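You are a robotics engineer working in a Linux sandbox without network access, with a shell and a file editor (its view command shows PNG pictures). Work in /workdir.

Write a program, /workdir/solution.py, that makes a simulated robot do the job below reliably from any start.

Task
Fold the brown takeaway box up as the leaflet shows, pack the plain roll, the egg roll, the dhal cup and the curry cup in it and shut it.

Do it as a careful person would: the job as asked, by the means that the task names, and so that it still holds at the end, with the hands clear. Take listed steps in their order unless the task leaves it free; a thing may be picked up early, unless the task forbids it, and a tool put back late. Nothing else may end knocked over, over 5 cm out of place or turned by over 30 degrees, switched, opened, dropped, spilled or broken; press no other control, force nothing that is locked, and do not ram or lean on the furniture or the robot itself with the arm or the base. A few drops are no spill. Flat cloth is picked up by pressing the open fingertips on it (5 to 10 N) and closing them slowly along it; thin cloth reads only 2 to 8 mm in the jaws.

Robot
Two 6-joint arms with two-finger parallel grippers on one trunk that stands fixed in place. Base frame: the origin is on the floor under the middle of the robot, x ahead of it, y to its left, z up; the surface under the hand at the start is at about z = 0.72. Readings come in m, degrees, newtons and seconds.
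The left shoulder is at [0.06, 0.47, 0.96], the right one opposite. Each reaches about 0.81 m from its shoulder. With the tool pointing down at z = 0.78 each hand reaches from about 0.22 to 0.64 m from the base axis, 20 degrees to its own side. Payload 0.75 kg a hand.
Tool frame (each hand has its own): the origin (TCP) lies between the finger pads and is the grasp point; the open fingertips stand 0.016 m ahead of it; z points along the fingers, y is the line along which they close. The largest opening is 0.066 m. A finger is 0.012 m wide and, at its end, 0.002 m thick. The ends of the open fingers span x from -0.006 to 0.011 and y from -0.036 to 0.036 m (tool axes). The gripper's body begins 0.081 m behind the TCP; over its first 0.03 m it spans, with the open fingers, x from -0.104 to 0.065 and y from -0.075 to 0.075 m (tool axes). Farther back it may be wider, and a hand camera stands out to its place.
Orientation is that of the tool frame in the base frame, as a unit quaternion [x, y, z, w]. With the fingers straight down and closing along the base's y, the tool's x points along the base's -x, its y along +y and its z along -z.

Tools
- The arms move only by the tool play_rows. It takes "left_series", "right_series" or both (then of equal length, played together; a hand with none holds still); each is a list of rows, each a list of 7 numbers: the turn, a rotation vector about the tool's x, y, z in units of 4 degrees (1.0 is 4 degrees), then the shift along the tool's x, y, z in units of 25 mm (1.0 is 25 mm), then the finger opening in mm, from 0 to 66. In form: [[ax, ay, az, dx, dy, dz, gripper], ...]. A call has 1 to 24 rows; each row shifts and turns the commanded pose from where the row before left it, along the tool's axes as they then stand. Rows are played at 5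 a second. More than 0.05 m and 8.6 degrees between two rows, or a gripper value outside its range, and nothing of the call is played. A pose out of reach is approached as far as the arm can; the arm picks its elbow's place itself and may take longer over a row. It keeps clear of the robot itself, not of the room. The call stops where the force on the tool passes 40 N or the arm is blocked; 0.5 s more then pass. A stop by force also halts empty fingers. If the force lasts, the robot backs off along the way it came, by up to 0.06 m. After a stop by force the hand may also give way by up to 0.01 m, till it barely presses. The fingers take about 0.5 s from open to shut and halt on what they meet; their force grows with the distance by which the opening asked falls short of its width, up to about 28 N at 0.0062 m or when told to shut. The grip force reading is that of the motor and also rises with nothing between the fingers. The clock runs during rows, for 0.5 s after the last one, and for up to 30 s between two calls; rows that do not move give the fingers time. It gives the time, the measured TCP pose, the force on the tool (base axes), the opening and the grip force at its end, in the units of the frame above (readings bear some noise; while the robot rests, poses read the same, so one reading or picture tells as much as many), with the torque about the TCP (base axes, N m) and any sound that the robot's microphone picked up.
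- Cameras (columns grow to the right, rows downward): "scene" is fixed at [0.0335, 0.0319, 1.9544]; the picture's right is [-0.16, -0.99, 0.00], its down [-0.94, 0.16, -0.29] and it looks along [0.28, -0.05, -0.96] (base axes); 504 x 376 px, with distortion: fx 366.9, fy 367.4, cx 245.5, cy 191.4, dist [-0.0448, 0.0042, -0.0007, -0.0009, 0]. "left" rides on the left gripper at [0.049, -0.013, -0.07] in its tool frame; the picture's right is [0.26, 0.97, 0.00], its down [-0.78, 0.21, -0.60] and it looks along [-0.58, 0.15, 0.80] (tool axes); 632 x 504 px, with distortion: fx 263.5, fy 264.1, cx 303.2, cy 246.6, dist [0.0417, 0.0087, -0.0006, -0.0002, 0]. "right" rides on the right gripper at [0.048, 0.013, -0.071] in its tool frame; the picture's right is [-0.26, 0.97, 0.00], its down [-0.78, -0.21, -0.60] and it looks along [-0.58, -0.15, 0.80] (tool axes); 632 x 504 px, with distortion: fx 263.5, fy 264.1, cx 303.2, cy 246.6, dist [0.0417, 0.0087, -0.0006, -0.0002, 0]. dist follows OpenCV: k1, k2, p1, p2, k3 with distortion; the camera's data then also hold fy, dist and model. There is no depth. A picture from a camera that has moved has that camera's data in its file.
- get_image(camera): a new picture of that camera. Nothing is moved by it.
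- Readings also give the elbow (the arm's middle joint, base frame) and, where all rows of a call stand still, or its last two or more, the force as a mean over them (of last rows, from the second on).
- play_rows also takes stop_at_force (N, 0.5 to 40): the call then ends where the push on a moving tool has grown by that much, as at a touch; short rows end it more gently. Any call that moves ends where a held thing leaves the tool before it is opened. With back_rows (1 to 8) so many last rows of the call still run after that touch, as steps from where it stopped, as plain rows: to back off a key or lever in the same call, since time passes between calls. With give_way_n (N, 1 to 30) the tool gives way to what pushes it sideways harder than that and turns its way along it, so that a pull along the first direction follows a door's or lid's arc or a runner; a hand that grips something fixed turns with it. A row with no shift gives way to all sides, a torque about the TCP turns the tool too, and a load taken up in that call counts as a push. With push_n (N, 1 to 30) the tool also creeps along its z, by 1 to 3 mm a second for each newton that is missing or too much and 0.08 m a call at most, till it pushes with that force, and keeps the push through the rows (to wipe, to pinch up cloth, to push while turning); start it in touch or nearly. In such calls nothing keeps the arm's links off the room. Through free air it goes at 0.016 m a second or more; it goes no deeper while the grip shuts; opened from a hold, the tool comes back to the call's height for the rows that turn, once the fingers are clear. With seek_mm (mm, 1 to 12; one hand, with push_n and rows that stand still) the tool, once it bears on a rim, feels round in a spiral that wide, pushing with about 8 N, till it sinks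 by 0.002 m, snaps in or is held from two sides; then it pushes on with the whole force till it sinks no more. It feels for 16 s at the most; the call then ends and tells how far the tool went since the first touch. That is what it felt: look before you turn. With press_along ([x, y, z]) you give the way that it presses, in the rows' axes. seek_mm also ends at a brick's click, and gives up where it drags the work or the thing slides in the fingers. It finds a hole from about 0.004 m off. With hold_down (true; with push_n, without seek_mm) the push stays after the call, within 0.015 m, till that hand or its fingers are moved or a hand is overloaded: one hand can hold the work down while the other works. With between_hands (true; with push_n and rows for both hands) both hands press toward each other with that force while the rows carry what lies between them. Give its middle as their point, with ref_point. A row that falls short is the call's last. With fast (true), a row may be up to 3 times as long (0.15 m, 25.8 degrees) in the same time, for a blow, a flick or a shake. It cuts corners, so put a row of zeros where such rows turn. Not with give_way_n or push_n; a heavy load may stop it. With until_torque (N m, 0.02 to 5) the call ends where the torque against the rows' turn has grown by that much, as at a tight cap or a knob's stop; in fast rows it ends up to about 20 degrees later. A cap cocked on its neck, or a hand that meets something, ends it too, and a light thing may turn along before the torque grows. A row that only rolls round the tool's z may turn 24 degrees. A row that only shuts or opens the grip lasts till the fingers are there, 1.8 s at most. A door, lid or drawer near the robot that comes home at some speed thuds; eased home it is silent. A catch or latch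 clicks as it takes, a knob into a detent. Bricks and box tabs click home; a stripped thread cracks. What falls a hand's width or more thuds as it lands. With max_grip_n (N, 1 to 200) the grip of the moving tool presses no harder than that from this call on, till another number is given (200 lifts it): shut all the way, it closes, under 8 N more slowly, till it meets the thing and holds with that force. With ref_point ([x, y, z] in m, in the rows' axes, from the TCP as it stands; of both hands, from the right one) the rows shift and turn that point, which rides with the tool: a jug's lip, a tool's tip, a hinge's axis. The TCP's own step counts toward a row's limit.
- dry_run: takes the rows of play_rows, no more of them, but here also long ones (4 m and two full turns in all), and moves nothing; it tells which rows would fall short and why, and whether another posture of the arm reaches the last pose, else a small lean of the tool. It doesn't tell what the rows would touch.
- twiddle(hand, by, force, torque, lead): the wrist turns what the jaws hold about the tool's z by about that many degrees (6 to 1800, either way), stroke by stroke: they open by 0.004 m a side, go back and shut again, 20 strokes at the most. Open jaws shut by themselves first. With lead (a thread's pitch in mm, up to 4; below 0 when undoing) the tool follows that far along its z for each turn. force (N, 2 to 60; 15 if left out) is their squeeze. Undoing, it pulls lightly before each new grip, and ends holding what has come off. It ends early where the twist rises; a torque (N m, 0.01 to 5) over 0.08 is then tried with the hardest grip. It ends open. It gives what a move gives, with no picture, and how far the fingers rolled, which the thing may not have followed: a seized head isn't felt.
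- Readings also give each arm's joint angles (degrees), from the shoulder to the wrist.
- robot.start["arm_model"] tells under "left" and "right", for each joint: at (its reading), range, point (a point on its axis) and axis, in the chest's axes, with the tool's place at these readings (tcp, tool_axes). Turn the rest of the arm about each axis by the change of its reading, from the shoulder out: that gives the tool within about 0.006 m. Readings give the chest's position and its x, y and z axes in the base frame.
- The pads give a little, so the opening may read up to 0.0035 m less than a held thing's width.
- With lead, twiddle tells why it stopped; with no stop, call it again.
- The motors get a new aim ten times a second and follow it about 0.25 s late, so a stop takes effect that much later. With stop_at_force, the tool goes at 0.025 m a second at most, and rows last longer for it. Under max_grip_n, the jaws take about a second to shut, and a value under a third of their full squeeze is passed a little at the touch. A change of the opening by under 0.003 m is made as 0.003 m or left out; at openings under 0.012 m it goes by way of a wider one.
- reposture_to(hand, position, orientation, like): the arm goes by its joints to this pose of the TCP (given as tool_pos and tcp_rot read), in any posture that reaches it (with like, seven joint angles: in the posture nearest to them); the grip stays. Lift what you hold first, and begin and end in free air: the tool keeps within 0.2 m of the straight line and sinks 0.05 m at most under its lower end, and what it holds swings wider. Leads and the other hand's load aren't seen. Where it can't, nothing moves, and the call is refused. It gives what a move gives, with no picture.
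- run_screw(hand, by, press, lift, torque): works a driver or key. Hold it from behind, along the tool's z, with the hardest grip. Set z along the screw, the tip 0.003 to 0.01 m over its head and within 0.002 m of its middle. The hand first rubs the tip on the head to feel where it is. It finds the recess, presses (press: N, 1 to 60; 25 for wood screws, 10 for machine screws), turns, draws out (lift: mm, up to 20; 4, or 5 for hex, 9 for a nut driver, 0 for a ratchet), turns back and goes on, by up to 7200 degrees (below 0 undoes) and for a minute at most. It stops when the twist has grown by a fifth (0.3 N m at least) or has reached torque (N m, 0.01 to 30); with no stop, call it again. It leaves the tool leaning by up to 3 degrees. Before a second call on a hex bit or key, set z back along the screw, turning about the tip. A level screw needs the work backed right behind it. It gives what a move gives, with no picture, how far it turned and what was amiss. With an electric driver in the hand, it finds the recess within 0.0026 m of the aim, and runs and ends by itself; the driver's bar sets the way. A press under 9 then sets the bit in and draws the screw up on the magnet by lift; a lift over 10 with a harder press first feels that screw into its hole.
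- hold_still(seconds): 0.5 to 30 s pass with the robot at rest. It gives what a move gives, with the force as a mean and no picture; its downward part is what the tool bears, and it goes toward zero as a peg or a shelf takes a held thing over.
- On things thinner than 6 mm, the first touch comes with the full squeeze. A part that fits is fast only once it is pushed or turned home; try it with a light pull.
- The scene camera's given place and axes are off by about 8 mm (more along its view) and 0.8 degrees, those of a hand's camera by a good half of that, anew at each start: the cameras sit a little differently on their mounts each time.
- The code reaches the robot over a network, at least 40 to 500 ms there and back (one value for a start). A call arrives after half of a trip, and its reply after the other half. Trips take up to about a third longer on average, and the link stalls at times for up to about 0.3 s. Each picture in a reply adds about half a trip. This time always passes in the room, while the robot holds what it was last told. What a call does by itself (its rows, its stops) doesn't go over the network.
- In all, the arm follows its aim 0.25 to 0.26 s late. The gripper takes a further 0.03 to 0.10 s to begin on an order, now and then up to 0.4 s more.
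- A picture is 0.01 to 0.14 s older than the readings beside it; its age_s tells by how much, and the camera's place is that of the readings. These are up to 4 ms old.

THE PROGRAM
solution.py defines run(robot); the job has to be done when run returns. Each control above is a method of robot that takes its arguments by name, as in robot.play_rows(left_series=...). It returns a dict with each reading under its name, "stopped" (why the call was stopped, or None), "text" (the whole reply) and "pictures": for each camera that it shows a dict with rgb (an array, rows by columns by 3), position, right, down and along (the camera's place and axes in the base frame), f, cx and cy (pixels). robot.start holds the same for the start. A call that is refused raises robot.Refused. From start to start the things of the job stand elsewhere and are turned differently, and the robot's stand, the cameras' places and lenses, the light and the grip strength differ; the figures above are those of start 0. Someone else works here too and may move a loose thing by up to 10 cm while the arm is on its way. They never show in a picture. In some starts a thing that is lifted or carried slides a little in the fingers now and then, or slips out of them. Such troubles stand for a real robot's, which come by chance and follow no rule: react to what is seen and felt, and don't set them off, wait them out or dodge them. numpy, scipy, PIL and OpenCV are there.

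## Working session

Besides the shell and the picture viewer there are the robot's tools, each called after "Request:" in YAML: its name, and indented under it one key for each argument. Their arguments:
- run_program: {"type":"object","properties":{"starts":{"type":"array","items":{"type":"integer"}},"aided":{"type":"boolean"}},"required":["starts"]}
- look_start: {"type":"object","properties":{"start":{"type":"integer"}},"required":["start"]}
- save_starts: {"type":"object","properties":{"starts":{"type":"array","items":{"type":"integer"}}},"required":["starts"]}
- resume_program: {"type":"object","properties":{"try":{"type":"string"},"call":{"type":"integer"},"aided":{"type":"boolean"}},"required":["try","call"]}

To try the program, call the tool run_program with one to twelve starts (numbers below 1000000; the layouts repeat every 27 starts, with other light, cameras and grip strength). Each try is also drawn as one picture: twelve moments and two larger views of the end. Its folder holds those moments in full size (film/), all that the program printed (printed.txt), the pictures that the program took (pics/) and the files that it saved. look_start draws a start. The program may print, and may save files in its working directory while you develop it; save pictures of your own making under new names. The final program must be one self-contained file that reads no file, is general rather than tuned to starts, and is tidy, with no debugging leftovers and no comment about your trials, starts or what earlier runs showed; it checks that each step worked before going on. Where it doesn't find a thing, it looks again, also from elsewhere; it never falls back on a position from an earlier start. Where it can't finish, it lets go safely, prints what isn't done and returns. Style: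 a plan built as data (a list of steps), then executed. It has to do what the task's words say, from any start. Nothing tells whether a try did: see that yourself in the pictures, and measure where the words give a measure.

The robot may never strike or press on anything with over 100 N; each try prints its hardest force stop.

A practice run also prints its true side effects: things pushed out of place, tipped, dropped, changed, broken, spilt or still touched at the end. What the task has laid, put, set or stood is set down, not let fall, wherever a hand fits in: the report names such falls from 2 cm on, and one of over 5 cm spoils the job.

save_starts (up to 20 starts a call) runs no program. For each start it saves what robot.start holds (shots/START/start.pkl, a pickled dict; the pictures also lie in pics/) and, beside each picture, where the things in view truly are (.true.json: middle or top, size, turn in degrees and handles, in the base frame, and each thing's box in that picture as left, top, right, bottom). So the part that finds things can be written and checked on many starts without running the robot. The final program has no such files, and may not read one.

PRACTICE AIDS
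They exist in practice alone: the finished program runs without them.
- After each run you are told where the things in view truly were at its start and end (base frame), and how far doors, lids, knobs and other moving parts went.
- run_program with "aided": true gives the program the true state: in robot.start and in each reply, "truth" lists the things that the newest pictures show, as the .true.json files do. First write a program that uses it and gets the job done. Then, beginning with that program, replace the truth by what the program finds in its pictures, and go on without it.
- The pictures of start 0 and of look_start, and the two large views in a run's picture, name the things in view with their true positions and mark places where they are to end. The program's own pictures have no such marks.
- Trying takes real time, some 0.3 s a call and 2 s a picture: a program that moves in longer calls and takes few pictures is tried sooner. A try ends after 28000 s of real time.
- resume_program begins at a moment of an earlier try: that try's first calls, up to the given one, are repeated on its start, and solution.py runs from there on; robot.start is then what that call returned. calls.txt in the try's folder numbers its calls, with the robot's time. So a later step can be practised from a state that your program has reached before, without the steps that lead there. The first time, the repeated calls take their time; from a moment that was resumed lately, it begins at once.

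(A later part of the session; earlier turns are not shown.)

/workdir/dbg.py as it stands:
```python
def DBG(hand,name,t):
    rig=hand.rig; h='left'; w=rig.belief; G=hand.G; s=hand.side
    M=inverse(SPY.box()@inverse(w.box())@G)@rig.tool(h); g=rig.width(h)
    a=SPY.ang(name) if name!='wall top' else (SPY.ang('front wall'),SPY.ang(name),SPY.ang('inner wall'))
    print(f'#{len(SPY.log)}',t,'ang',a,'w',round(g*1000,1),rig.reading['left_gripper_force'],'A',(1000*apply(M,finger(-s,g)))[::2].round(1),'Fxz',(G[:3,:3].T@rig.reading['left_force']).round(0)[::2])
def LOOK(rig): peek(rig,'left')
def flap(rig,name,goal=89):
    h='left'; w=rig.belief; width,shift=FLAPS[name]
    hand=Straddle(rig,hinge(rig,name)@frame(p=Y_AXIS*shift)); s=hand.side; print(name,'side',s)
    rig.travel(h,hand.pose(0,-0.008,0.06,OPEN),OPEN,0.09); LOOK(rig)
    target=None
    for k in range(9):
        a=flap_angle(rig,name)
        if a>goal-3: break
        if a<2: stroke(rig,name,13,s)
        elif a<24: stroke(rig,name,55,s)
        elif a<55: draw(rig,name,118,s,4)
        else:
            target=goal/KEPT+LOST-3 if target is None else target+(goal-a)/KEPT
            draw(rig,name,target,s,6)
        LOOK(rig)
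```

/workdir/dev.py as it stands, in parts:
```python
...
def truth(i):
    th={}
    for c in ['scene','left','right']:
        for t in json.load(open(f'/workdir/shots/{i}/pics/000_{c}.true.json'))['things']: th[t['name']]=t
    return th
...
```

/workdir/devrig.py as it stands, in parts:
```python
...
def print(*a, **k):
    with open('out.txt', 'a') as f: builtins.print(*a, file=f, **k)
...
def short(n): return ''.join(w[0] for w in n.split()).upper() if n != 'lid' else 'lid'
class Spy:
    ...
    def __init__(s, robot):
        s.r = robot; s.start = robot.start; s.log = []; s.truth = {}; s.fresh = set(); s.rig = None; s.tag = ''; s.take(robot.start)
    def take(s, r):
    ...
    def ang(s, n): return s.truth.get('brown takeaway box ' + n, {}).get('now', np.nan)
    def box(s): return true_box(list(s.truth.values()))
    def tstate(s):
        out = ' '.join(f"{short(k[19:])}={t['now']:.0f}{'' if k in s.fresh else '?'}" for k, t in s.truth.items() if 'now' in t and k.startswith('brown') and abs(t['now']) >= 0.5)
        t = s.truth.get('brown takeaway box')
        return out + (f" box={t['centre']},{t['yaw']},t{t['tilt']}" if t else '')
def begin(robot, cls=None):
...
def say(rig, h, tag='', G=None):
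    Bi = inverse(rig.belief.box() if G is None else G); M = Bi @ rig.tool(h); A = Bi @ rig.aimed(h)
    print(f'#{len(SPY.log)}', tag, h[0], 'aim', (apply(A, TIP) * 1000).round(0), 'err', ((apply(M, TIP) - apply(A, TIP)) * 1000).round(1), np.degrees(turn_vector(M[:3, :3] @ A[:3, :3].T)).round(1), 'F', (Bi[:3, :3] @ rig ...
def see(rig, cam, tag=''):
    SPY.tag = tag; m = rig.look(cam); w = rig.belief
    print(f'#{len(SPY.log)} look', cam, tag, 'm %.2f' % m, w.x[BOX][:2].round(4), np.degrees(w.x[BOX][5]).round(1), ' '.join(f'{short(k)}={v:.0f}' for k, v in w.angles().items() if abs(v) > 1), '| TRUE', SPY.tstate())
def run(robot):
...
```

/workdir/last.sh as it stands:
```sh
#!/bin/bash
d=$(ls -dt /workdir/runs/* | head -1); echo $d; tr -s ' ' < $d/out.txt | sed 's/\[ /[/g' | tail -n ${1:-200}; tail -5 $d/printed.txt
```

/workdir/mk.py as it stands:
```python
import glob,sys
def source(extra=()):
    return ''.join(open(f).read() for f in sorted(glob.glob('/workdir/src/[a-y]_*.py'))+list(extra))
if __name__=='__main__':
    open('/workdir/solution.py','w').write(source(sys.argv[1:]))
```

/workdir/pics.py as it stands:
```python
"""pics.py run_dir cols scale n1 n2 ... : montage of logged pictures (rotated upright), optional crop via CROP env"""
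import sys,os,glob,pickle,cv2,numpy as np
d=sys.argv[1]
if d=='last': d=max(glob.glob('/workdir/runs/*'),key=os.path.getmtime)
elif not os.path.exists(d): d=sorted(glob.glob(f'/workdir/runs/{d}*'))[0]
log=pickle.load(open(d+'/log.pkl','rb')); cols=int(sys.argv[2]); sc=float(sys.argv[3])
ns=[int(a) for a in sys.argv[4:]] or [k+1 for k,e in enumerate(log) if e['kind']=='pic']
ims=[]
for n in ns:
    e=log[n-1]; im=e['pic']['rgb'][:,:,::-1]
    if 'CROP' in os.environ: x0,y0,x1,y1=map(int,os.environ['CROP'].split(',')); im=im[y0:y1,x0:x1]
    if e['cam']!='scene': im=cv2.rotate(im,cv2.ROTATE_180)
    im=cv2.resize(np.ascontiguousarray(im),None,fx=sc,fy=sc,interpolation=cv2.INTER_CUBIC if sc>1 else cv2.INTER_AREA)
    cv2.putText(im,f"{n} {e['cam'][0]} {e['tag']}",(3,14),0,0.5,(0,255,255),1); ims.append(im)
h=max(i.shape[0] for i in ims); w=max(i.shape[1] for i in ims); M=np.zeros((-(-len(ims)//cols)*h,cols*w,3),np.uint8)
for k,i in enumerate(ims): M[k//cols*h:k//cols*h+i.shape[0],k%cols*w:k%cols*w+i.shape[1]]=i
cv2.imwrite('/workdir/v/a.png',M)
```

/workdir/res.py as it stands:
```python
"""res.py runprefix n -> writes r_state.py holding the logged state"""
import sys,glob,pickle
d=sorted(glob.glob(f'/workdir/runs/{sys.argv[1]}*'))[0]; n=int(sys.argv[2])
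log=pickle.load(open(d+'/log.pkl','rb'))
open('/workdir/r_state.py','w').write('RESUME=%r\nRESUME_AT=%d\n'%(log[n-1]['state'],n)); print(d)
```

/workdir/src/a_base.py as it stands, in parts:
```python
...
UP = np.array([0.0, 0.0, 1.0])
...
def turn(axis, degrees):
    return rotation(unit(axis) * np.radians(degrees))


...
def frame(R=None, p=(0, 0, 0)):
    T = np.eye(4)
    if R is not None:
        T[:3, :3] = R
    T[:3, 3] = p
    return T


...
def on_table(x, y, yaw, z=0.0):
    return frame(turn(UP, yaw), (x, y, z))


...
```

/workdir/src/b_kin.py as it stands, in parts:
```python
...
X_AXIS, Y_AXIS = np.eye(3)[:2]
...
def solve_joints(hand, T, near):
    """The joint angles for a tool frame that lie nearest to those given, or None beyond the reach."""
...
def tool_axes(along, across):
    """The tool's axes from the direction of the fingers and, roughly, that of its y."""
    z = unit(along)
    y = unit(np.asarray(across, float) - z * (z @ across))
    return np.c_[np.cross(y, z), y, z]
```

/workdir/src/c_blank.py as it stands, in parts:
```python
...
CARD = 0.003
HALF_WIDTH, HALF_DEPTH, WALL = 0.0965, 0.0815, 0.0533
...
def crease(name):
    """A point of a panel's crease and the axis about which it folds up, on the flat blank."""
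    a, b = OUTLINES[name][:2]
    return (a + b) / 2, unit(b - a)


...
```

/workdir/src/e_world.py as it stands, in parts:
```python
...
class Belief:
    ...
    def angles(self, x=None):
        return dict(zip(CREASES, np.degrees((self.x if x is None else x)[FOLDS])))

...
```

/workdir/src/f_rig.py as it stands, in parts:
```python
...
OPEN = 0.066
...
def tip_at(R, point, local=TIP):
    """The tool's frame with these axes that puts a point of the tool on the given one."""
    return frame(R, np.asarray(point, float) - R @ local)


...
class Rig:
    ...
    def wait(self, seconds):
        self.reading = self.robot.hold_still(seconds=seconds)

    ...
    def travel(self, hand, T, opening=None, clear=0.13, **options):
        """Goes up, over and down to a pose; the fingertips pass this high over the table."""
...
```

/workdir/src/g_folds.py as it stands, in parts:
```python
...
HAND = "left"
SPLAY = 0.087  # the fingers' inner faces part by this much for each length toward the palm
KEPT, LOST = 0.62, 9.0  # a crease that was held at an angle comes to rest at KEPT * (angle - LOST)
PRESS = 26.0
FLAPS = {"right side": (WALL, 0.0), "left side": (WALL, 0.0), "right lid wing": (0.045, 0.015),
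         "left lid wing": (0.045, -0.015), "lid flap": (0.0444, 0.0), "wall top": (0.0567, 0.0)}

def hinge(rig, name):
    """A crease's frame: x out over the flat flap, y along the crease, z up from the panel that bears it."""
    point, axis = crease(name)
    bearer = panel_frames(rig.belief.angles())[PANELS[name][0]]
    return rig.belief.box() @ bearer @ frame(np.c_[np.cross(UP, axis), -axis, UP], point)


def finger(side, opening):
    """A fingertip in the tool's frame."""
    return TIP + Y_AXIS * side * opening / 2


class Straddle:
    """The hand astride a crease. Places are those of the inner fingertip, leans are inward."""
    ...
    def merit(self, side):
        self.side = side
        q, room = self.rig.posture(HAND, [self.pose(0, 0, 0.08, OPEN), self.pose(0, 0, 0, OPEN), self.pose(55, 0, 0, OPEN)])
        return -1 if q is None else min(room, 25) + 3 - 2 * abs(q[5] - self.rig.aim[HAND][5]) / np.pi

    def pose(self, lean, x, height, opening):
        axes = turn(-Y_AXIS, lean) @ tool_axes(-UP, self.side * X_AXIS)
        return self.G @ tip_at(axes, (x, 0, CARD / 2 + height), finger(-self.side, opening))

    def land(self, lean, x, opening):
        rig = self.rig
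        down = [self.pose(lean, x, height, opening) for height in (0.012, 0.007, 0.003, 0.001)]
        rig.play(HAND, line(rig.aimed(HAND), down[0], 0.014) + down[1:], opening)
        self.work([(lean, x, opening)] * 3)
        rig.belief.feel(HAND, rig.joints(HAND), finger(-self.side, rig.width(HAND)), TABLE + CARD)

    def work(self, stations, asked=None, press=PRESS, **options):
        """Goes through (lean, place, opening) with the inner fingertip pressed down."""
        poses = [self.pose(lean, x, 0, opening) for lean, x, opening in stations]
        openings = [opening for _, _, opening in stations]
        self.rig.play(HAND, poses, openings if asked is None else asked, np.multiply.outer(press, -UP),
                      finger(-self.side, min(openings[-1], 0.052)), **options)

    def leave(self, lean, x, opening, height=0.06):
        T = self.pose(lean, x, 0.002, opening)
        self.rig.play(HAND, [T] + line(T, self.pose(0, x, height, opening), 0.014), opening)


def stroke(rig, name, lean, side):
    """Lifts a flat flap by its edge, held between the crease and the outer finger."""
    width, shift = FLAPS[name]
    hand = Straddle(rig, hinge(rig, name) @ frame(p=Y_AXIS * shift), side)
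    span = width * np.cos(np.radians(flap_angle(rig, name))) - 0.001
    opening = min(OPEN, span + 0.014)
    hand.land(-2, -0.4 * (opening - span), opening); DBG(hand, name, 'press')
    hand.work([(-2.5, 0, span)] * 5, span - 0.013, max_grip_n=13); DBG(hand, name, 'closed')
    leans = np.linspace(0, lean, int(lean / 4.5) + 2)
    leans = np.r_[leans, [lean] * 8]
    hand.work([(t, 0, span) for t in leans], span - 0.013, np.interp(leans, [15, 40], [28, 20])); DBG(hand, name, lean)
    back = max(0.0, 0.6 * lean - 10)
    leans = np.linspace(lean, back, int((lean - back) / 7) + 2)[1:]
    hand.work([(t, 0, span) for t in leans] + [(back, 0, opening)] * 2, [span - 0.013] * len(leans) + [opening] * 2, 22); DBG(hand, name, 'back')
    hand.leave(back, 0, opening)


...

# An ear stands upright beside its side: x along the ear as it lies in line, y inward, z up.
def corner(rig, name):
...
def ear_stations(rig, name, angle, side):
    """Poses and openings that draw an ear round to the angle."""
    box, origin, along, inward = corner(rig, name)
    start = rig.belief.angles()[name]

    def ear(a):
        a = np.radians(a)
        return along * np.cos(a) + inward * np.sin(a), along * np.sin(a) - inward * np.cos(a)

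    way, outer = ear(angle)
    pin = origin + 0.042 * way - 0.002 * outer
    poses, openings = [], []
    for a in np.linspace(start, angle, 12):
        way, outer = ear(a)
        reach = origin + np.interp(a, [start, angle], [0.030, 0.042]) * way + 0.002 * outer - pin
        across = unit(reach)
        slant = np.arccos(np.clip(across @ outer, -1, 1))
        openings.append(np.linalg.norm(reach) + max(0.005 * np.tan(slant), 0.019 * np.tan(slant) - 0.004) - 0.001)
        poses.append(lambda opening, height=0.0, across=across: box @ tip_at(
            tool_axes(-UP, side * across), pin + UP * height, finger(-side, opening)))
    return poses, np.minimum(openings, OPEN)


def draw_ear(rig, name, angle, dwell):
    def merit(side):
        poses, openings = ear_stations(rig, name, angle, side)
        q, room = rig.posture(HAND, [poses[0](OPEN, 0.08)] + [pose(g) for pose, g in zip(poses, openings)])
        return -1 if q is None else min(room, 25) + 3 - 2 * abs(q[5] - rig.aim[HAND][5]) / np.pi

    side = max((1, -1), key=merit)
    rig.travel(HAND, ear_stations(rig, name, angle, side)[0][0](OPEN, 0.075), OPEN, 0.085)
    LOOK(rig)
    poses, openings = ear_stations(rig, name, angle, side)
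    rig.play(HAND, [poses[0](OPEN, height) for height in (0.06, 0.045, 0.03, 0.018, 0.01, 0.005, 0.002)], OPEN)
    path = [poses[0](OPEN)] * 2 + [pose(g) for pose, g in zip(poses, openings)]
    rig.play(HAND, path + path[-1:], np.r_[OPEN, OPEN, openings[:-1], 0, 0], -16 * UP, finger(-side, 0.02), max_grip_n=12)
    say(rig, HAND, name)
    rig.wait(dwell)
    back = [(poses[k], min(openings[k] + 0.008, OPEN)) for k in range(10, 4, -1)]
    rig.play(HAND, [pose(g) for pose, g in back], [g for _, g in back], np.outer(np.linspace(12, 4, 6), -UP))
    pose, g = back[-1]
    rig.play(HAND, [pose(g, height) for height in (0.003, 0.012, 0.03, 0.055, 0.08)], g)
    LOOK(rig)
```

Request:
resume_program:
  try: "runs/028_start17"
  call: 24
  aided: true

```text
start 17: the program ran to its end; ended at 144 s after 46 calls; force stops 0; side effects: none; picture: runs/029_start17/film.png
truly, at the start (base frame, m): brown takeaway box middle [0.417, 0.207, 0.721], turned -3.0 degrees; plain roll middle [0.489, -0.044, 0.733], turned -88.0 degrees; brown takeaway box inside top [0.417, 0.209, 0.723], turned -3.0 degrees; egg roll middle [0.553, -0.154, 0.733], turned -91.0 degrees; dhal cup middle [0.33, -0.102, 0.734], turned 67.0 degrees; curry cup middle [0.422, -0.109, 0.734], turned -92.0 degrees; brown takeaway box front wall middle [0.413, 0.099, 0.721], turned to -0.0 degrees (shut 90.0, open 0.0); brown takeaway box wall top middle [0.411, 0.069, 0.721], turned to -0.0 degrees (shut 90.0, open 0.0); brown takeaway box left side middle [0.294, 0.213, 0.721], turned to -0.0 degrees (shut 90.0, open 0.0); brown takeaway box left front ear middle [0.29, 0.105, 0.721], turned to -0.0 degrees (shut 90.0, open 0.0); brown takeaway box inner wall middle [0.41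, 0.04, 0.721], turned to -0.0 degrees (shut 90.0, open 0.0); brown takeaway box back wall middle [0.422, 0.316, 0.721], turned to -0.0 degrees (shut 90.0, open 0.0); brown takeaway box right side middle [0.54, 0.202, 0.721], turned to 0.0 degrees (shut 90.0, open 0.0); brown takeaway box right front ear middle [0.536, 0.095, 0.721], turned to -0.0 degrees (shut 90.0, open 0.0); brown takeaway box left back ear middle [0.299, 0.32, 0.721], turned to 0.0 degrees (shut 90.0, open 0.0); brown takeaway box right back ear middle [0.545, 0.31, 0.721], turned to 0.0 degrees (shut 90.0, open 0.0)
truly, at the end (base frame, m): brown takeaway box middle [0.411, 0.21, 0.722], turned -2.0 degrees; plain roll middle [0.489, -0.044, 0.733], turned -88.0 degrees; brown takeaway box inside top [0.411, 0.212, 0.723], turned -2.0 degrees; egg roll middle [0.553, -0.154, 0.733], turned -91.0 degrees; dhal cup middle [0.33, -0.102, 0.734], turned 67.0 degrees; curry cup middle [0.422, -0.109, 0.734], turned -92.0 degrees; brown takeaway box left side middle [0.314, 0.214, 0.748], turned to 88.4 degrees (shut 90.0, open 0.0); brown takeaway box left front ear middle [0.299, 0.109, 0.748], turned to -21.4 degrees (shut 90.0, open 0.0); brown takeaway box left back ear middle [0.307, 0.32, 0.748], turned to -21.4 degrees (shut 90.0, open 0.0); brown takeaway box front wall middle [0.407, 0.102, 0.722], turned to 0.1 degrees (shut 90.0, open 0.0); brown takeaway box back wall middle [0.415, 0.319, 0.722], turned to 0.0 degrees (shut 90.0, open 0.0); brown takeaway box wall top middle [0.406, 0.072, 0.722], turned to -0.0 degrees (shut 90.0, open 0.0); brown takeaway box right side middle [0.507, 0.207, 0.748], turned to 90.8 degrees (shut 90.0, open 0.0); brown takeaway box inner wall middle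 [0.405, 0.043, 0.722], turned to -0.0 degrees (shut 90.0, open 0.0); brown takeaway box right front ear middle [0.518, 0.103, 0.748], turned to -31.0 degrees (shut 90.0, open 0.0); brown takeaway box right back ear middle [0.526, 0.31, 0.748], turned to -31.0 degrees (shut 90.0, open 0.0)
truly, parts that move: brown takeaway box front wall turns from 90 (shut) to 0 (open) degrees: -0 at the start, -0 to 0.1 on the way, 0.1 at the end; brown takeaway box wall top turns from 90 (shut) to 0 (open) degrees: -0 at the start, -0 to -0 on the way, -0 at the end; brown takeaway box left side turns from 90 (shut) to 0 (open) degrees: -0 at the start, -0.1 to 150.6 on the way, 88.4 at the end; brown takeaway box left front ear turns from 90 (shut) to 0 (open) degrees: -0 at the start, -44 to -0 on the way, -21.4 at the end; brown takeaway box inner wall turns from 90 (shut) to 0 (open) degrees: -0 at the start, -0 to -0 on the way, -0 at the end; brown takeaway box back wall turns from 90 (shut) to 0 (open) degrees: -0 at the start, -0 to 0.1 on the way, 0 at the end; brown takeaway box right side turns from 90 (shut) to 0 (open) degrees: 0 at the start, 0 to 155.1 on the way, 90.8 at the end; brown takeaway box right front ear turns from 90 (shut) to 0 (open) degrees: -0 at the start, -59.4 to -0 on the way, -31 at the end
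```

```bash
cd /workdir && ./last.sh 60
```

```text
/workdir/runs/029_start17
right side side 1
#26 look left m 0.97 [0.4158 0.2032] -2.1 RS=65 | TRUE RS=64 box=[0.416, 0.207, 0.722],-1.0,t0
#28 press ang 64.3 w 66.0 0.1 A [-40.4 1.8] Fxz [-4. 29.]
#29 149.5483870967742 ang 142.4 w 20.0 8.5 A [-40.3 2.5] Fxz [3. 26.]
#30 held ang 144.2 w 18.9 1.1 A [-40.4 1.7] Fxz [5. 27.]
#31 back ang 83.9 w 50.1 0.1 A [-34.8 1.5] Fxz [-5. 11.]
#33 look left m 0.77 [0.4126 0.2036] -2.2 RS=85 RFE=-11 RBE=-10 | TRUE RS=84 RFE=-10 RBE=-10 box=[0.413, 0.208, 0.722],-1.0,t0
#35 press ang 83.9 w 56.6 1.1 A [-47.7 1.6] Fxz [-5. 30.]
#36 156.73769804971394 ang 148.4 w 20.7 9.5 A [-48.9 2.7] Fxz [6. 25.]
#37 held ang 155.1 w 17.0 0.0 A [-46.4 1.7] Fxz [5. 25.]
#38 back ang 91.2 w 52.0 0.0 A [-41. 2.] Fxz [-4. 10.]
#40 look left m 0.77 [0.4083 0.206 ] -2.4 RS=90 RFE=-31 RBE=-31 | TRUE RS=91 RFE=-31 RBE=-31 box=[0.41, 0.209, 0.722],-2.0,t0
left side side -1
#42 look left m 0.95 [0.4078 0.2089] -2.3 RS=91 RFE=-31 RBE=-31 | TRUE RS=91 RFE=-31 RBE=-31? box=[0.41, 0.209, 0.722],-2.0,t0
#44 press ang 0.1 w 66.0 0.1 A [-6.4 2.4] Fxz [-1. 28.]
#45 closed ang -0.1 w 60.5 12.6 A [-6.7 2.2] Fxz [-6. 22.]
#46 13 ang 18.2 w 59.6 13.3 A [-6.5 2. ] Fxz [3. 27.]
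#47 back ang 3.2 w 66.0 0.0 A [-2. 1.9] Fxz [-5. 11.]
#49 look left m 0.95 [0.4062 0.2093] -2.9 RS=91 LS=3 RFE=-32 RBE=-31 | TRUE LS=3 RS=91 RFE=-31 RBE=-31? box=[0.408, 0.21, 0.722],-2.0,t0
#51 press ang 3.2 w 66.0 0.0 A [-6.6 2.4] Fxz [2. 27.]
#52 closed ang 2.7 w 60.5 11.7 A [-6.1 2.3] Fxz [-3. 21.]
#53 55 ang 60.3 w 49.5 10.0 A [0.7 3.1] Fxz [8. 29.]
#54 back ang 29.3 w 64.6 0.2 A [2.9 2.1] Fxz [-1. 15.]
#56 look left m 0.99 [0.4074 0.2091] -2.9 RS=91 LS=29 RFE=-32 RBE=-31 | TRUE LS=29 RS=91 RFE=-31? RBE=-31? box=[0.408, 0.21, 0.722],-2.0,t0
#58 press ang 29.1 w 58.9 0.0 A [-7.4 2.2] Fxz [2. 23.]
#59 118 ang 114.4 w 4.1 1.6 A [-2.6 2.2] Fxz [9. 20.]
#60 held ang 114.5 w 4.1 0.7 A [-1.6 1.9] Fxz [8. 19.]
#61 back ang 65.4 w 32.9 0.0 A [-0.9 1.9] Fxz [-4. 2.]
#63 look left m 0.82 [0.4093 0.2106] -2.6 RS=91 LS=66 RFE=-31 RBE=-31 | TRUE LS=65 RS=91 RFE=-31 RBE=-31? box=[0.411, 0.211, 0.722],-2.0,t0
#65 press ang 65.4 w 65.8 0.0 A [-42.7 2.2] Fxz [4. 29.]
#66 149.5483870967742 ang 147.9 w 20.2 7.9 A [-38.8 2.6] Fxz [11. 34.]
#67 held ang 150.6 w 18.9 0.1 A [-38.7 2.1] Fxz [10. 34.]
#68 back ang 88.4 w 50.6 0.1 A [-36.7 1.4] Fxz [-1. 6.]
#70 look left m 0.93 [0.4099 0.2098] -2.8 RS=91 LS=88 RFE=-31 LFE=-22 RBE=-31 LBE=-21 | TRUE LS=88 LFE=-21 RS=91 RFE=-31 LBE=-21 RBE=-31 box=[0.411, 0.21, 0.722],-2.0,t0
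```

```bash
cd /workdir && python3 - <<'E'
s=open('src/g_folds.py').read()
s=s.replace('''            tool_axes(-UP, side * across), pin + UP * height, finger(-side, opening)))''','''            turn(np.cross(across, UP), 5) @ tool_axes(-UP, side * across), pin + UP * height, finger(-side, opening)))''')
s=s.replace("np.interp(a, [start, angle], [0.030, 0.042])","np.interp(a, [start, angle], [0.028, 0.042])")
s=s.replace('''    say(rig, HAND, name)
    rig.wait(dwell)
''','''    say(rig, HAND, name)
    rig.wait(dwell); say(rig, HAND, 'held')
''')
open('src/g_folds.py','w').write(s)
s=open('devrig.py').read()
s=s.replace("    def tstate(s):\n        out = ' '.join(f\"{short(k[19:])}={t['now']:.0f}{'' if k in s.fresh else '?'}\" for k, t in s.truth.items() if 'now' in t and k.startswith('brown') and abs(t['now']) >= 0.5)",
"    def tstate(s):\n        out = ' '.join(f\"{short(k[19:])}={t['now']:.0f}{'' if k in s.fresh else '?'}\" for k, t in sorted(s.truth.items()) if 'now' in t and k.startswith('brown') and abs(t['now']) >= 0.5 and abs(t['now'] - s.shown.get(k, 0)) > 1.5)\n        s.shown.update({k: t['now'] for k, t in s.truth.items() if 'now' in t and abs(t['now'] - s.shown.get(k, 0)) > 1.5})")
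s=s.replace("s.tag = ''; s.take","s.tag = ''; s.shown = {}; s.take")
s=s.replace("' '.join(f'{short(k)}={v:.0f}' for k, v in w.angles().items() if abs(v) > 1), '| TRUE'","' '.join(f'{short(k)}={v:.0f}({SPY.ang(k):.0f})' for k, v in w.angles().items() if abs(v - SPY.ang(k)) > 2), '| TRUE'")
s=s.replace("f\" box={t['centre']},{t['yaw']},t{t['tilt']}\"","f\" box={t['centre'][0]*1000:.0f},{t['centre'][1]*1000:.0f},{t['yaw']:.0f}\" + (f\",t{t['tilt']}\" if t['tilt'] else '')")
open('devrig.py','w').write(s)
E
cat >> dbg.py <<'E'
def ear(rig,name):
    for k in range(5):
        a=rig.belief.angles()[name]
        if a>66: break
        draw_ear(rig,name,min(132,a+88),6 if a>35 else 2)
E
cat > t12.py <<'E'
def test(rig):
    for n in ['right front ear','left front ear','right back ear','left back ear']: ear(rig,n)
E
python3 res.py 029 70 && python3 mk.py devrig.py r_state.py dbg.py t12.py
```

```text
/workdir/runs/029_start17
```

Request:
resume_program:
  try: "runs/029_start17"
  call: 70
  aided: true

```text
start 17: the program ran to its end; ended at 273 s after 64 calls; force stops 0; side effects: none; picture: runs/030_start17/film.png
truly, at the start (base frame, m): brown takeaway box middle [0.417, 0.207, 0.721], turned -3.0 degrees; plain roll middle [0.489, -0.044, 0.733], turned -88.0 degrees; brown takeaway box inside top [0.417, 0.209, 0.723], turned -3.0 degrees; egg roll middle [0.553, -0.154, 0.733], turned -91.0 degrees; dhal cup middle [0.33, -0.102, 0.734], turned 67.0 degrees; curry cup middle [0.422, -0.109, 0.734], turned -92.0 degrees; brown takeaway box front wall middle [0.413, 0.099, 0.721], turned to -0.0 degrees (shut 90.0, open 0.0); brown takeaway box wall top middle [0.411, 0.069, 0.721], turned to -0.0 degrees (shut 90.0, open 0.0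); brown takeaway box left side middle [0.294, 0.213, 0.721], turned to -0.0 degrees (shut 90.0, open 0.0); brown takeaway box left front ear middle [0.29, 0.105, 0.721], turned to -0.0 degrees (shut 90.0, open 0.0); brown takeaway box inner wall middle [0.41, 0.04, 0.721], turned to -0.0 degrees (shut 90.0, open 0.0); brown takeaway box back wall middle [0.422, 0.316, 0.721], turned to -0.0 degrees (shut 90.0, open 0.0); brown takeaway box right side middle [0.54, 0.202, 0.721], turned to 0.0 degrees (shut 90.0, open 0.0); brown takeaway box right front ear middle [0.536, 0.095, 0.721], turned to -0.0 degrees (shut 90.0, open 0.0); brown takeaway box left back ear middle [0.299, 0.32, 0.721], turned to 0.0 degrees (shut 90.0, open 0.0); brown takeaway box right back ear middle [0.545, 0.31, 0.721], turned to 0.0 degrees (shut 90.0, open 0.0)
truly, at the end (base frame, m): brown takeaway box middle [0.417, 0.204, 0.722], turned -2.0 degrees; plain roll middle [0.489, -0.044, 0.733], turned -88.0 degrees; brown takeaway box inside top [0.417, 0.205, 0.723], turned -2.0 degrees; egg roll middle [0.553, -0.154, 0.733], turned -91.0 degrees; dhal cup middle [0.33, -0.102, 0.734], turned 67.0 degrees; curry cup middle [0.422, -0.109, 0.734], turned -92.0 degrees; brown takeaway box left back ear middle [0.349, 0.296, 0.749], turned to 66.4 degrees (shut 90.0, open 0.0); brown takeaway box left side middle [0.32, 0.207, 0.748], turned to 87.5 degrees (shut 90.0, open 0.0); brown takeaway box back wall middle [0.421, 0.312, 0.722], turned to -0.0 degrees (shut 90.0, open 0.0); brown takeaway box right back ear middle [0.49, 0.291, 0.749], turned to 66.9 degrees (shut 90.0, open 0.0); brown takeaway box lid middle [0.424, 0.415, 0.721], turned to 0.0 degrees (shut 90.0, open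 0.0); brown takeaway box left lid wing middle [0.312, 0.422, 0.722], turned to 0.1 degrees (shut 90.0, open 0.0); brown takeaway box left front ear middle [0.345, 0.118, 0.749], turned to 71.2 degrees (shut 90.0, open 0.0); brown takeaway box right side middle [0.515, 0.201, 0.748], turned to 88.3 degrees (shut 90.0, open 0.0); brown takeaway box front wall middle [0.414, 0.095, 0.722], turned to 0.0 degrees (shut 90.0, open 0.0); brown takeaway box right front ear middle [0.485, 0.111, 0.749], turned to 65.8 degrees (shut 90.0, open 0.0)
truly, parts that move: brown takeaway box front wall turns from 90 (shut) to 0 (open) degrees: -0 at the start, -0 to 0.1 on the way, 0 at the end; brown takeaway box wall top turns from 90 (shut) to 0 (open) degrees: -0 at the start, -0 to 0.1 on the way, 0.1 at the end; brown takeaway box left side turns from 90 (shut) to 0 (open) degrees: -0 at the start, -0.1 to 150.6 on the way, 87.5 at the end; brown takeaway box left front ear turns from 90 (shut) to 0 (open) degrees: -0 at the start, -44 to 123.2 on the way, 71.2 at the end; brown takeaway box inner wall turns from 90 (shut) to 0 (open) degrees: -0 at the start, -0 to -0 on the way, 0 at the end; brown takeaway box back wall turns from 90 (shut) to 0 (open) degrees: -0 at the start, -0.1 to 0.1 on the way, -0 at the end; brown takeaway box right side turns from 90 (shut) to 0 (open) degrees: 0 at the start, 0 to 155.1 on the way, 88.3 at the end; brown takeaway box right front ear turns from 90 (shut) to 0 (open) degrees: -0 at the start, -59.4 to 121.9 on the way, 65.8 at the end
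```

```bash
cd /workdir && ./last.sh 70
```

```text
/workdir/runs/030_start17
#72 look left m 0.83 [0.4113 0.2058] -2.9 | TRUE LBE=-21 LFE=-21 LS=88 RBE=-31? RFE=-31 RS=91 box=411,210,-2
#74 right front ear l aim [61. -101. 2.] err [-1.9 -1.3 2.5] [-0.3 0.4 0.3] F [2. -3. 14.] w 11.5 0.6 RFE=53 RS=92 box=411,210,-2
#75 held l aim [61. -101. 2.] err [-3.1 0.9 2. ] [-0. 0.7 0.1] F [-2. 0. 13.] w 3.5 11.8 RFE=62 box=412,208,-2
#78 look left m 0.73 [0.4107 0.2043] -1.8 | TRUE RFE=31 box=411,209,-1
#80 look left m 0.99 [0.4103 0.205 ] -1.7 | TRUE box=411,209,-1
#82 right front ear l aim [60. -57. 2.] err [-3.2 -2.3 2.9] [-0.2 0.8 0. ] F [-7. 4. 19.] w 11.5 0.1 RFE=113 RS=88 box=411,208,-1
#83 held l aim [60. -57. 2.] err [-2.2 0.7 1.5] [0. 1. -0.2] F [-8. 5. 19.] w 2.8 16.7 RFE=122 box=411,207,-1
#86 look left m 0.89 [0.412 0.2054] -1.0 | TRUE RFE=66 box=413,210,-1
#88 look left m 0.97 [0.4141 0.2084] -1.3 | TRUE box=413,210,-1
#90 left front ear l aim [-58. -94. 2.] err [-1. -2.8 2.4] [-0.2 -0.3 -0.4] F [3. -6. 9.] w 12.4 0.0 LFE=60 LS=92 box=412,211,0
#91 held l aim [-58. -94. 2.] err [0.1 -0.4 2.1] [-0.2 -0.3 0.4] F [2. -5. 8.] w 3.0 14.8 LFE=69 box=412,211,0
#94 look left m 0.82 [0.4166 0.2117] -1.7 | TRUE LFE=36 LS=89 box=416,214,-1
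#96 look left m 0.91 [0.4163 0.2123] -1.6 | TRUE box=416,214,-1
#98 left front ear l aim [-62. -54. 2.] err [0.1 4.8 1.7] [0.5 -0.1 -0.2] F [-0. 2. 13.] w 2.5 23.5 LFE=123 LS=91 box=413,218,-1
#99 held l aim [-62. -54. 2.] err [0.3 5. 1.7] [0.5 -0.1 -0.1] F [1. 2. 11.] w 2.5 14.0 box=413,218,-1
#102 look left m 0.94 [0.4146 0.214 ] -1.5 | TRUE LFE=72 LS=88 box=415,216,-1
#104 look left m 0.90 [0.414 0.2134] -2.1 | TRUE box=415,216,-1
#106 right back ear l aim [61. 101. 2.] err [-0.4 3.7 2.6] [0.1 0.6 0.7] F [-8. 5. 23.] w 9.9 0.0 RBE=50 RS=90 box=416,215,-1
#107 held l aim [61. 101. 2.] err [-1.9 1. 2.1] [-0. 0.9 0.6] F [-8. 5. 21.] w 2.5 13.9 RBE=58 box=417,216,-1
#110 look left m 0.83 [0.4129 0.2077] -2.4 | TRUE RBE=28 box=415,212,-2
#112 look left m 0.72 [0.4138 0.2069] -2.4 | TRUE box=415,212,-2
#114 right back ear l aim [59. 59. 2.] err [-0.5 -2.6 2. ] [-0.6 0.8 0.3] F [-5. 0. 18.] w 8.7 0.1 RBE=117 RS=88 box=416,211,-2
#115 held l aim [59. 59. 2.] err [-0. -4.1 1.9] [-0.8 0.5 0.6] F [-5. 1. 19.] w 3.5 10.7 RBE=123 box=415,212,-2
#118 look left m 0.94 [0.415 0.2055] -2.8 | TRUE RBE=67 box=415,210,-2
#120 look left m 0.83 [0.415 0.2079] -2.7 | TRUE box=415,210,-2
#122 left back ear l aim [-58. 94. 2.] err [0.6 1.5 1.5] [-0.2 0.4 0.2] F [-7. 5. 20.] w 2.3 31.9 LBE=66 LS=92 box=415,210,-2
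#123 held l aim [-58. 94. 2.] err [1.1 1.6 1.8] [-0.1 0.4 0. ] F [-6. 5. 21.] w 2.5 14.1 box=415,210,-2
#126 look left m 0.93 [0.4192 0.2043] -1.6 | TRUE LBE=34 LS=89 box=420,207,-1
#128 look left m 0.90 [0.4179 0.2046] -1.6 | TRUE box=420,207,-1
#130 left back ear l aim [-61. 55. 2.] err [3.3 2.8 1.7] [-0.1 -0.3 0.5] F [5. 1. 7.] w 5.7 0.0 LBE=116 box=418,206,-1
#131 held l aim [-61. 55. 2.] err [2. 0.6 1.6] [-0.4 -0.1 -0. ] F [3. -0. 7.] w 2.5 13.6 LBE=122 box=418,207,-2
#134 look left m 0.90 [0.4156 0.2012] -2.7 | TRUE LBE=66 box=417,204,-2
```

```bash
cd /workdir && python3 pics.py last 2 0.8 102 134; ls runs/030_start17/film | head -20
```

```text
00_45s.png
01_61s.png
02_79s.png
03_99s.png
04_112s.png
05_128s.png
06_147s.png
07_165s.png
08_186s.png
09_222s.png
10_253s.png
11_273s.png
```

View /workdir/v/a.png

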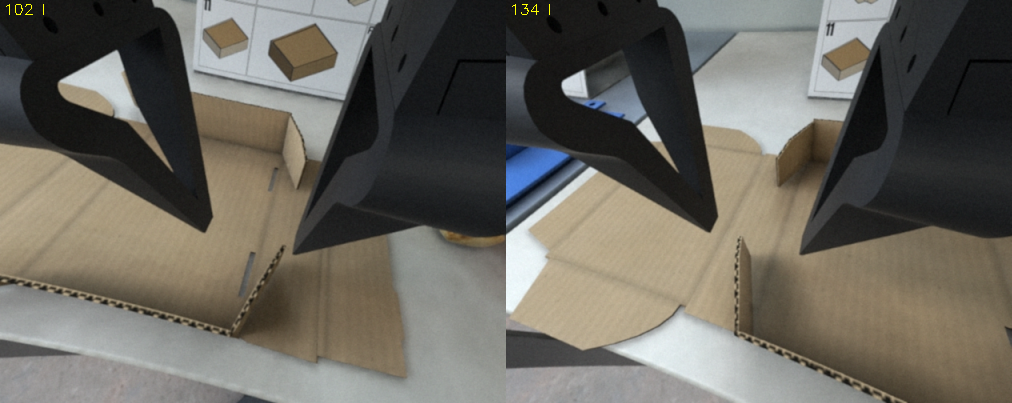

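```bash
cd /workdir
python3 - <<'E'
s=open('src/g_folds.py').read()
a=s.index('def stroke('); b=s.index('# An ear stands')
s=s[:a]+'''def stroke(rig, name, lean, side, dwell=0):
    """Lifts a flat flap by its edge, held between the crease and the outer finger."""
    hand = Straddle(rig, hinge(rig, name) @ frame(p=Y_AXIS * FLAPS[name][1]), side)
    span = underside(name, flap_angle(rig, name))[-1, 0] - 0.001
    opening = min(OPEN, span + 0.014)
    hand.land(-2, -0.4 * (opening - span), opening); DBG(hand, name, 'press')
    hand.work([(-2.5, 0, span)] * 5, span - 0.013, max_grip_n=13); DBG(hand, name, 'closed')
    leans = np.linspace(0, lean, int(lean / 4.5) + 2)
    leans = np.r_[leans, [lean] * 8]
    hand.work([(t, 0, span) for t in leans], span - 0.013, np.interp(leans, [15, 40], [28, 20])); DBG(hand, name, lean)
    if dwell:
        rig.wait(dwell)
    back = max(0.0, 0.6 * lean - 10)
    leans = np.linspace(lean, back, int((lean - back) / 7) + 2)[1:]
    hand.work([(t, 0, span) for t in leans] + [(back, 0, opening)] * 2, [span - 0.013] * len(leans) + [opening] * 2, 22); DBG(hand, name, 'back')
    hand.leave(back, 0, opening)


def flap_angle(rig, name):
    angles = rig.belief.angles()
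    return angles[name] + (angles["inner wall"] if name == "wall top" else 0)


def section(widths, angles, offset=0.0):
    """Points (out, up) along panels that hang one on another, that far under their middle; up counts from the blank's top."""
    points, start = [], np.array([0.0, -CARD / 2])
    for width, a in zip(widths, np.radians(np.cumsum(angles))):
        way = np.array([np.cos(a), np.sin(a)])
        points += [start + way * s + offset * np.array([way[1], -way[0]]) for s in np.linspace(0, width, 30)]
        start = start + way * width
    return np.array(points)


def underside(name, angle):
    if name == "wall top":
        return section(DOUBLE_WALL[1:], [angle / 2] * 2, CARD / 2)
    return section([FLAPS[name][0]], [angle], CARD / 2)


def jaw_opening(points, lean, inside):
    """The opening at which the outer finger meets these points, the inner one standing that far inside the crease."""
    t, points = np.radians(lean), points + (inside, 0)
    across, up = points @ (np.cos(t), np.sin(t)), points @ (-np.sin(t), np.cos(t))
    return float(np.max((across - SPLAY * up)[up >= min(0, up.max())]))


def draw(rig, name, angle, side, dwell):
    """Draws a raised flap over toward the inner finger and holds it there a while."""
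    width, shift = FLAPS[name]
    hand = Straddle(rig, hinge(rig, name) @ frame(p=Y_AXIS * shift), side)
    start = flap_angle(rig, name)
    free = OPEN - 0.004 - underside(name, start)[-1, 0]
    inside, lean = (min(free, 0.85 * width), 42) if angle > 130 else (0.005, angle - 88)
    opening = min(OPEN, jaw_opening(underside(name, start), 0, inside) + 0.009)
    hand.land(0, -inside, opening); DBG(hand, name, 'press')
    angles = np.linspace(start, angle, 14)
    leans = np.interp(angles, [max(start, 60), 125 if angle > 130 else angle], [0, lean])
    stations = [(t, -inside, max(jaw_opening(underside(name, a), t, inside), CARD)) for a, t in zip(angles, leans)]
    stations += stations[-1:] * 2
    press = np.interp(np.r_[angles, angle, angle], [100, 150], [PRESS, 29]) if angle > 130 else np.interp(np.r_[angles, angle, angle], [70, 110], [PRESS, 14])
    hand.work(stations, [max(g - 0.002, 0) for _, _, g in stations], press, max_grip_n=22); DBG(hand, name, angle)
    rig.wait(dwell); DBG(hand, name, 'held')
    back = [(t, -inside, jaw_opening(underside(name, a), t, inside) + 0.004)
            for a, t in zip(np.linspace(angle, KEPT * (angle - LOST) - 8, 8), np.linspace(lean, 0, 8))]
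    back = [(t, x, min(max(g, 0.008), OPEN)) for t, x, g in back]
    hand.work(back, press=np.linspace(18, 8, 8)); DBG(hand, name, 'back')
    hand.leave(*back[-1], 0.075)


'''+s[b:]
s=s.replace("PRESS = 26.0\n","PRESS = 26.0\nDOUBLE_WALL = (WALL, 0.0067, 0.05)  # widths of the front wall, the wall top and the inner wall\n")
open('src/g_folds.py','w').write(s)
E
cat > t12.py <<'E'
def test(rig):
    h='left'; name='wall top'
    hand=Straddle(rig,hinge(rig,name)); s=hand.side; print(name,'side',s)
    rig.travel(h,hand.pose(0,-0.008,0.07,OPEN),OPEN,0.09); LOOK(rig)
    for k in range(6):
        a=flap_angle(rig,name)
        if a>55: break
        if a<2: stroke(rig,name,16,s,6)
        elif a<24: stroke(rig,name,55,s,8)
        else: draw(rig,name,124,s,8)
        LOOK(rig)
E
python3 res.py 030 134 && python3 mk.py devrig.py r_state.py dbg.py t12.py
```

```text
/workdir/runs/030_start17
```

Request:
resume_program:
  try: "runs/030_start17"
  call: 134
  aided: true

```text
start 17: the program ran to its end; ended at 322 s after 22 calls; force stops 0; side effects: order box front is still touched; order box inner is still touched; picture: runs/031_start17/film.png
truly, at the start (base frame, m): brown takeaway box middle [0.417, 0.207, 0.721], turned -3.0 degrees; plain roll middle [0.489, -0.044, 0.733], turned -88.0 degrees; brown takeaway box inside top [0.417, 0.209, 0.723], turned -3.0 degrees; egg roll middle [0.553, -0.154, 0.733], turned -91.0 degrees; dhal cup middle [0.33, -0.102, 0.734], turned 67.0 degrees; curry cup middle [0.422, -0.109, 0.734], turned -92.0 degrees; brown takeaway box front wall middle [0.413, 0.099, 0.721], turned to -0.0 degrees (shut 90.0, open 0.0); brown takeaway box wall top middle [0.411, 0.069, 0.721], turned to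 -0.0 degrees (shut 90.0, open 0.0); brown takeaway box left side middle [0.294, 0.213, 0.721], turned to -0.0 degrees (shut 90.0, open 0.0); brown takeaway box left front ear middle [0.29, 0.105, 0.721], turned to -0.0 degrees (shut 90.0, open 0.0); brown takeaway box inner wall middle [0.41, 0.04, 0.721], turned to -0.0 degrees (shut 90.0, open 0.0); brown takeaway box back wall middle [0.422, 0.316, 0.721], turned to -0.0 degrees (shut 90.0, open 0.0); brown takeaway box right side middle [0.54, 0.202, 0.721], turned to 0.0 degrees (shut 90.0, open 0.0); brown takeaway box right front ear middle [0.536, 0.095, 0.721], turned to -0.0 degrees (shut 90.0, open 0.0); brown takeaway box left back ear middle [0.299, 0.32, 0.721], turned to 0.0 degrees (shut 90.0, open 0.0); brown takeaway box right back ear middle [0.545, 0.31, 0.721], turned to 0.0 degrees (shut 90.0, open 0.0)
truly, at the end (base frame, m): brown takeaway box middle [0.417, 0.202, 0.722], turned -2.0 degrees; plain roll middle [0.489, -0.044, 0.733], turned -88.0 degrees; brown takeaway box inside top [0.417, 0.203, 0.723], turned -2.0 degrees; egg roll middle [0.553, -0.154, 0.733], turned -91.0 degrees; dhal cup middle [0.33, -0.102, 0.734], turned 67.0 degrees; curry cup middle [0.422, -0.109, 0.734], turned -92.0 degrees; brown takeaway box inner wall middle [0.412, 0.034, 0.723], turned to 1.3 degrees (shut 90.0, open 0.0); brown takeaway box wall top middle [0.413, 0.063, 0.722], turned to 1.4 degrees (shut 90.0, open 0.0); brown takeaway box front wall middle [0.414, 0.093, 0.721], turned to -0.0 degrees (shut 90.0, open 0.0); brown takeaway box right front ear middle [0.485, 0.109, 0.749], turned to 65.8 degrees (shut 90.0, open 0.0); brown takeaway box left front ear middle [0.344, 0.116, 0.749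], turned to 71.1 degrees (shut 90.0, open 0.0); brown takeaway box right side middle [0.514, 0.199, 0.748], turned to 88.3 degrees (shut 90.0, open 0.0); brown takeaway box left side middle [0.319, 0.204, 0.748], turned to 87.4 degrees (shut 90.0, open 0.0); brown takeaway box right back ear middle [0.49, 0.289, 0.749], turned to 66.9 degrees (shut 90.0, open 0.0); brown takeaway box back wall middle [0.42, 0.31, 0.722], turned to -0.0 degrees (shut 90.0, open 0.0); leaflet middle [0.77, 0.097, 0.841], turned -92.0 degrees
truly, parts that move: brown takeaway box front wall turns from 90 (shut) to 0 (open) degrees: -0 at the start, -0.1 to 0.1 on the way, -0 at the end; brown takeaway box wall top turns from 90 (shut) to 0 (open) degrees: -0 at the start, -0 to 11 on the way, 1.4 at the end; brown takeaway box left side turns from 90 (shut) to 0 (open) degrees: -0 at the start, -0 to 92.7 on the way, 87.4 at the end; brown takeaway box left front ear turns from 90 (shut) to 0 (open) degrees: -0 at the start, -21.4 to 123.2 on the way, 71.1 at the end; brown takeaway box inner wall turns from 90 (shut) to 0 (open) degrees: -0 at the start, -0.2 to 10.9 on the way, 1.3 at the end; brown takeaway box back wall turns from 90 (shut) to 0 (open) degrees: -0 at the start, -0.1 to -0 on the way, -0 at the end; brown takeaway box right side turns from 90 (shut) to 0 (open) degrees: 0 at the start, 0 to 92.4 on the way, 88.3 at the end; brown takeaway box right front ear turns from 90 (shut) to 0 (open) degrees: -0 at the start, -31 to 121.9 on the way, 65.8 at the end
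```

```bash
cd /workdir && ./last.sh 70
```

```text
/workdir/runs/031_start17
wall top side 1
#137 look left m 0.84 [0.4217 0.1994] -2.6 | TRUE LBE=66 LFE=71 LS=88 RBE=67 RFE=66 RS=88 box=417,204,-2
#139 press ang (-0.1, 0.4, 0.0) w 66.0 0.2 A [-2. 0.8] Fxz [-0. 29.]
#140 closed ang (-0.0, 0.4, -0.2) w 62.8 10.5 A [-1. 1.3] Fxz [-6. 25.]
#141 16 ang (-0.1, 10.8, 10.8) w 61.4 12.9 A [-2.6 0.8] Fxz [5. 20.]
#143 back ang (-0.1, 1.2, 0.8) w 66.0 0.1 A [-0.3 0.7] Fxz [-5. 22.]
#145 look left m 0.91 [0.4194 0.1978] -2.3 | TRUE box=417,204,-2
#147 press ang (-0.1, 1.2, 0.8) w 66.0 0.2 A [1.9 2. ] Fxz [3. 28.]
#148 closed ang (-0.1, 1.2, 0.8) w 59.1 12.3 A [1.6 2.1] Fxz [1. 27.]
#149 16 ang (-0.1, 10.9, 10.8) w 58.2 12.6 A [0.4 2.3] Fxz [4. 23.]
#151 back ang (-0.1, 1.5, 1.3) w 66.0 0.0 A [1.9 2.1] Fxz [-9. 25.]
#153 look left m 0.89 [0.42 0.1978] -2.4 | TRUE box=417,203,-2
#155 press ang (-0.0, 1.3, 1.3) w 64.9 0.2 A [-0.2 2.1] Fxz [-11. 28.]
#156 closed ang (-0.0, 1.4, 1.3) w 60.7 11.8 A [0.6 2.1] Fxz [-7. 24.]
Traceback (most recent call last):
 File "solution.py", line 892, in run
 try: test(rig)
 ~~~~^^^^^
 File "solution.py", line 940, in test
 elif a<24: stroke(rig,name,55,s,8)
 ~~~~~~^^^^^^^^^^^^^^^^^
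 File "solution.py", line 718, in stroke
 hand.work([(t, 0, span) for t in leans], span - 0.013, np.interp(leans, [15, 40], [28, 20])); DBG(hand, name, lean)
 ~~~~~~~~~^^^^^^^^^^^^^^^^^^^^^^^^^^^^^^^^^^^^^^^^^^^^^^^^^^^^^^^^^^^^^^^^^^^^^^^^^^^^^^^^^^^
 File "solution.py", line 701, in work
 self.rig.play(HAND, poses, openings if asked is None else asked, np.multiply.outer(press, -UP),
 ~~~~~~~~~~~~~^^^^^^^^^^^^^^^^^^^^^^^^^^^^^^^^^^^^^^^^^^^^^^^^^^^^^^^^^^^^^^^^^^^^^^^^^^^^^^^^^^
 File "solution.py", line 558, in play
 raise Trouble(f"the {hand} hand does not reach there")
<run_path>.Trouble: the left hand does not reach there
```

```bash
cd /workdir && cat > /tmp/k1.py <<'E'
import sys; sys.path.insert(0,'/workdir')
from dev import *
for (x,y,yaw) in [(0.417,0.204,-2),(0.40,0.30,0),(0.45,0.3,0),(0.5,0.25,0),(0.42,0.2,25),(0.42,0.2,-25)]:
  G=on_table(x,y,yaw,0.7215)@frame(np.c_[np.cross(UP,[-1,0,0]),[1,0,0],UP],(0,-0.1348,0))
  for side in (1,-1):
    for roll in (-2,2):
      q=np.array([0,0,np.pi/2,0,np.pi/2,roll]); out=[]
      for lean in (0,10,20,30,40,50,60):
        T=G@tip_at(turn(-Y_AXIS,lean)@tool_axes(-UP,side*X_AXIS),(0,0,0.0015),finger(-side,0.056))
        q2=solve_joints('left',T,q)
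        if q2 is None: out.append(None); continue
        q=q2; out.append(np.degrees(q).round().astype(int).tolist())
      if roll==2: print((x,y,yaw),side,out[0],out[3],out[-1])
E
python3 /tmp/k1.py
```

```text
(0.417, 0.204, -2) 1 [-51, 57, 60, 0, 63, 131] [-42, 45, 88, -43, 34, 174] [-33, 49, 100, -99, 49, 234]
(0.417, 0.204, -2) -1 [-50, 58, 58, 0, 64, -48] [-41, 46, 86, -42, 35, -7] [-32, 50, 98, -98, 49, 52]
(0.4, 0.3, 0) 1 [-45, 43, 89, 0, 48, 135] [-33, 36, 108, -55, 30, 194] [-21, 44, 115, -98, 54, 245]
(0.4, 0.3, 0) -1 [-44, 44, 87, 0, 49, -44] [-33, 37, 106, -54, 31, 13] [-21, 44, 113, -97, 55, 64]
(0.45, 0.3, 0) 1 [-41, 49, 77, 0, 55, 139] [-30, 41, 96, -47, 36, 188] [-19, 48, 103, -90, 55, 236]
(0.45, 0.3, 0) -1 [-40, 50, 75, 0, 56, -40] [-29, 42, 95, -46, 37, 7] [-18, 48, 101, -89, 55, 54]
(0.5, 0.25, 0) 1 [-41, 64, 44, 0, 71, 139] [-32, 51, 75, -38, 44, 174] [-23, 55, 85, -85, 53, 222]
(0.5, 0.25, 0) -1 [-41, 66, 40, 0, 73, -41] [-31, 52, 73, -37, 45, -7] [-22, 56, 83, -84, 54, 41]
(0.42, 0.2, 25) 1 [-45, 71, 30, 0, 78, 110] [-40, 48, 82, -29, 26, 139] [-35, 48, 102, -132, 36, 245]
(0.42, 0.2, 25) -1 [-44, 73, 27, 0, 80, 291] [-39, 49, 81, -29, 26, 319] [-34, 49, 100, -130, 36, 423]
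(0.42, 0.2, -25) 1 [-55, 48, 78, 0, 54, 150] [-43, 43, 92, -44, 43, 194] [-32, 51, 95, -77, 62, 231]
(0.42, 0.2, -25) -1 [-55, 49, 76, 0, 55, -30] [-43, 44, 90, -43, 44, 13] [-32, 52, 93, -77, 62, 49]
```

```bash
cd /workdir && python3 - <<'E'
s=open('src/g_folds.py').read()
s=s.replace("[self.pose(0, 0, 0.08, OPEN), self.pose(0, 0, 0, OPEN), self.pose(55, 0, 0, OPEN)]","[self.pose(0, 0, 0.08, OPEN)] + [self.pose(lean, 0, 0, OPEN) for lean in range(0, 66, 5)]")
open('src/g_folds.py','w').write(s)
E
sed -i 's/if a<2: stroke(rig,name,16,s,6)/if a<1.5: stroke(rig,name,20,s,6)/' t12.py
python3 res.py 030 134 && python3 mk.py devrig.py r_state.py dbg.py t12.py
```

```text
/workdir/runs/030_start17
```

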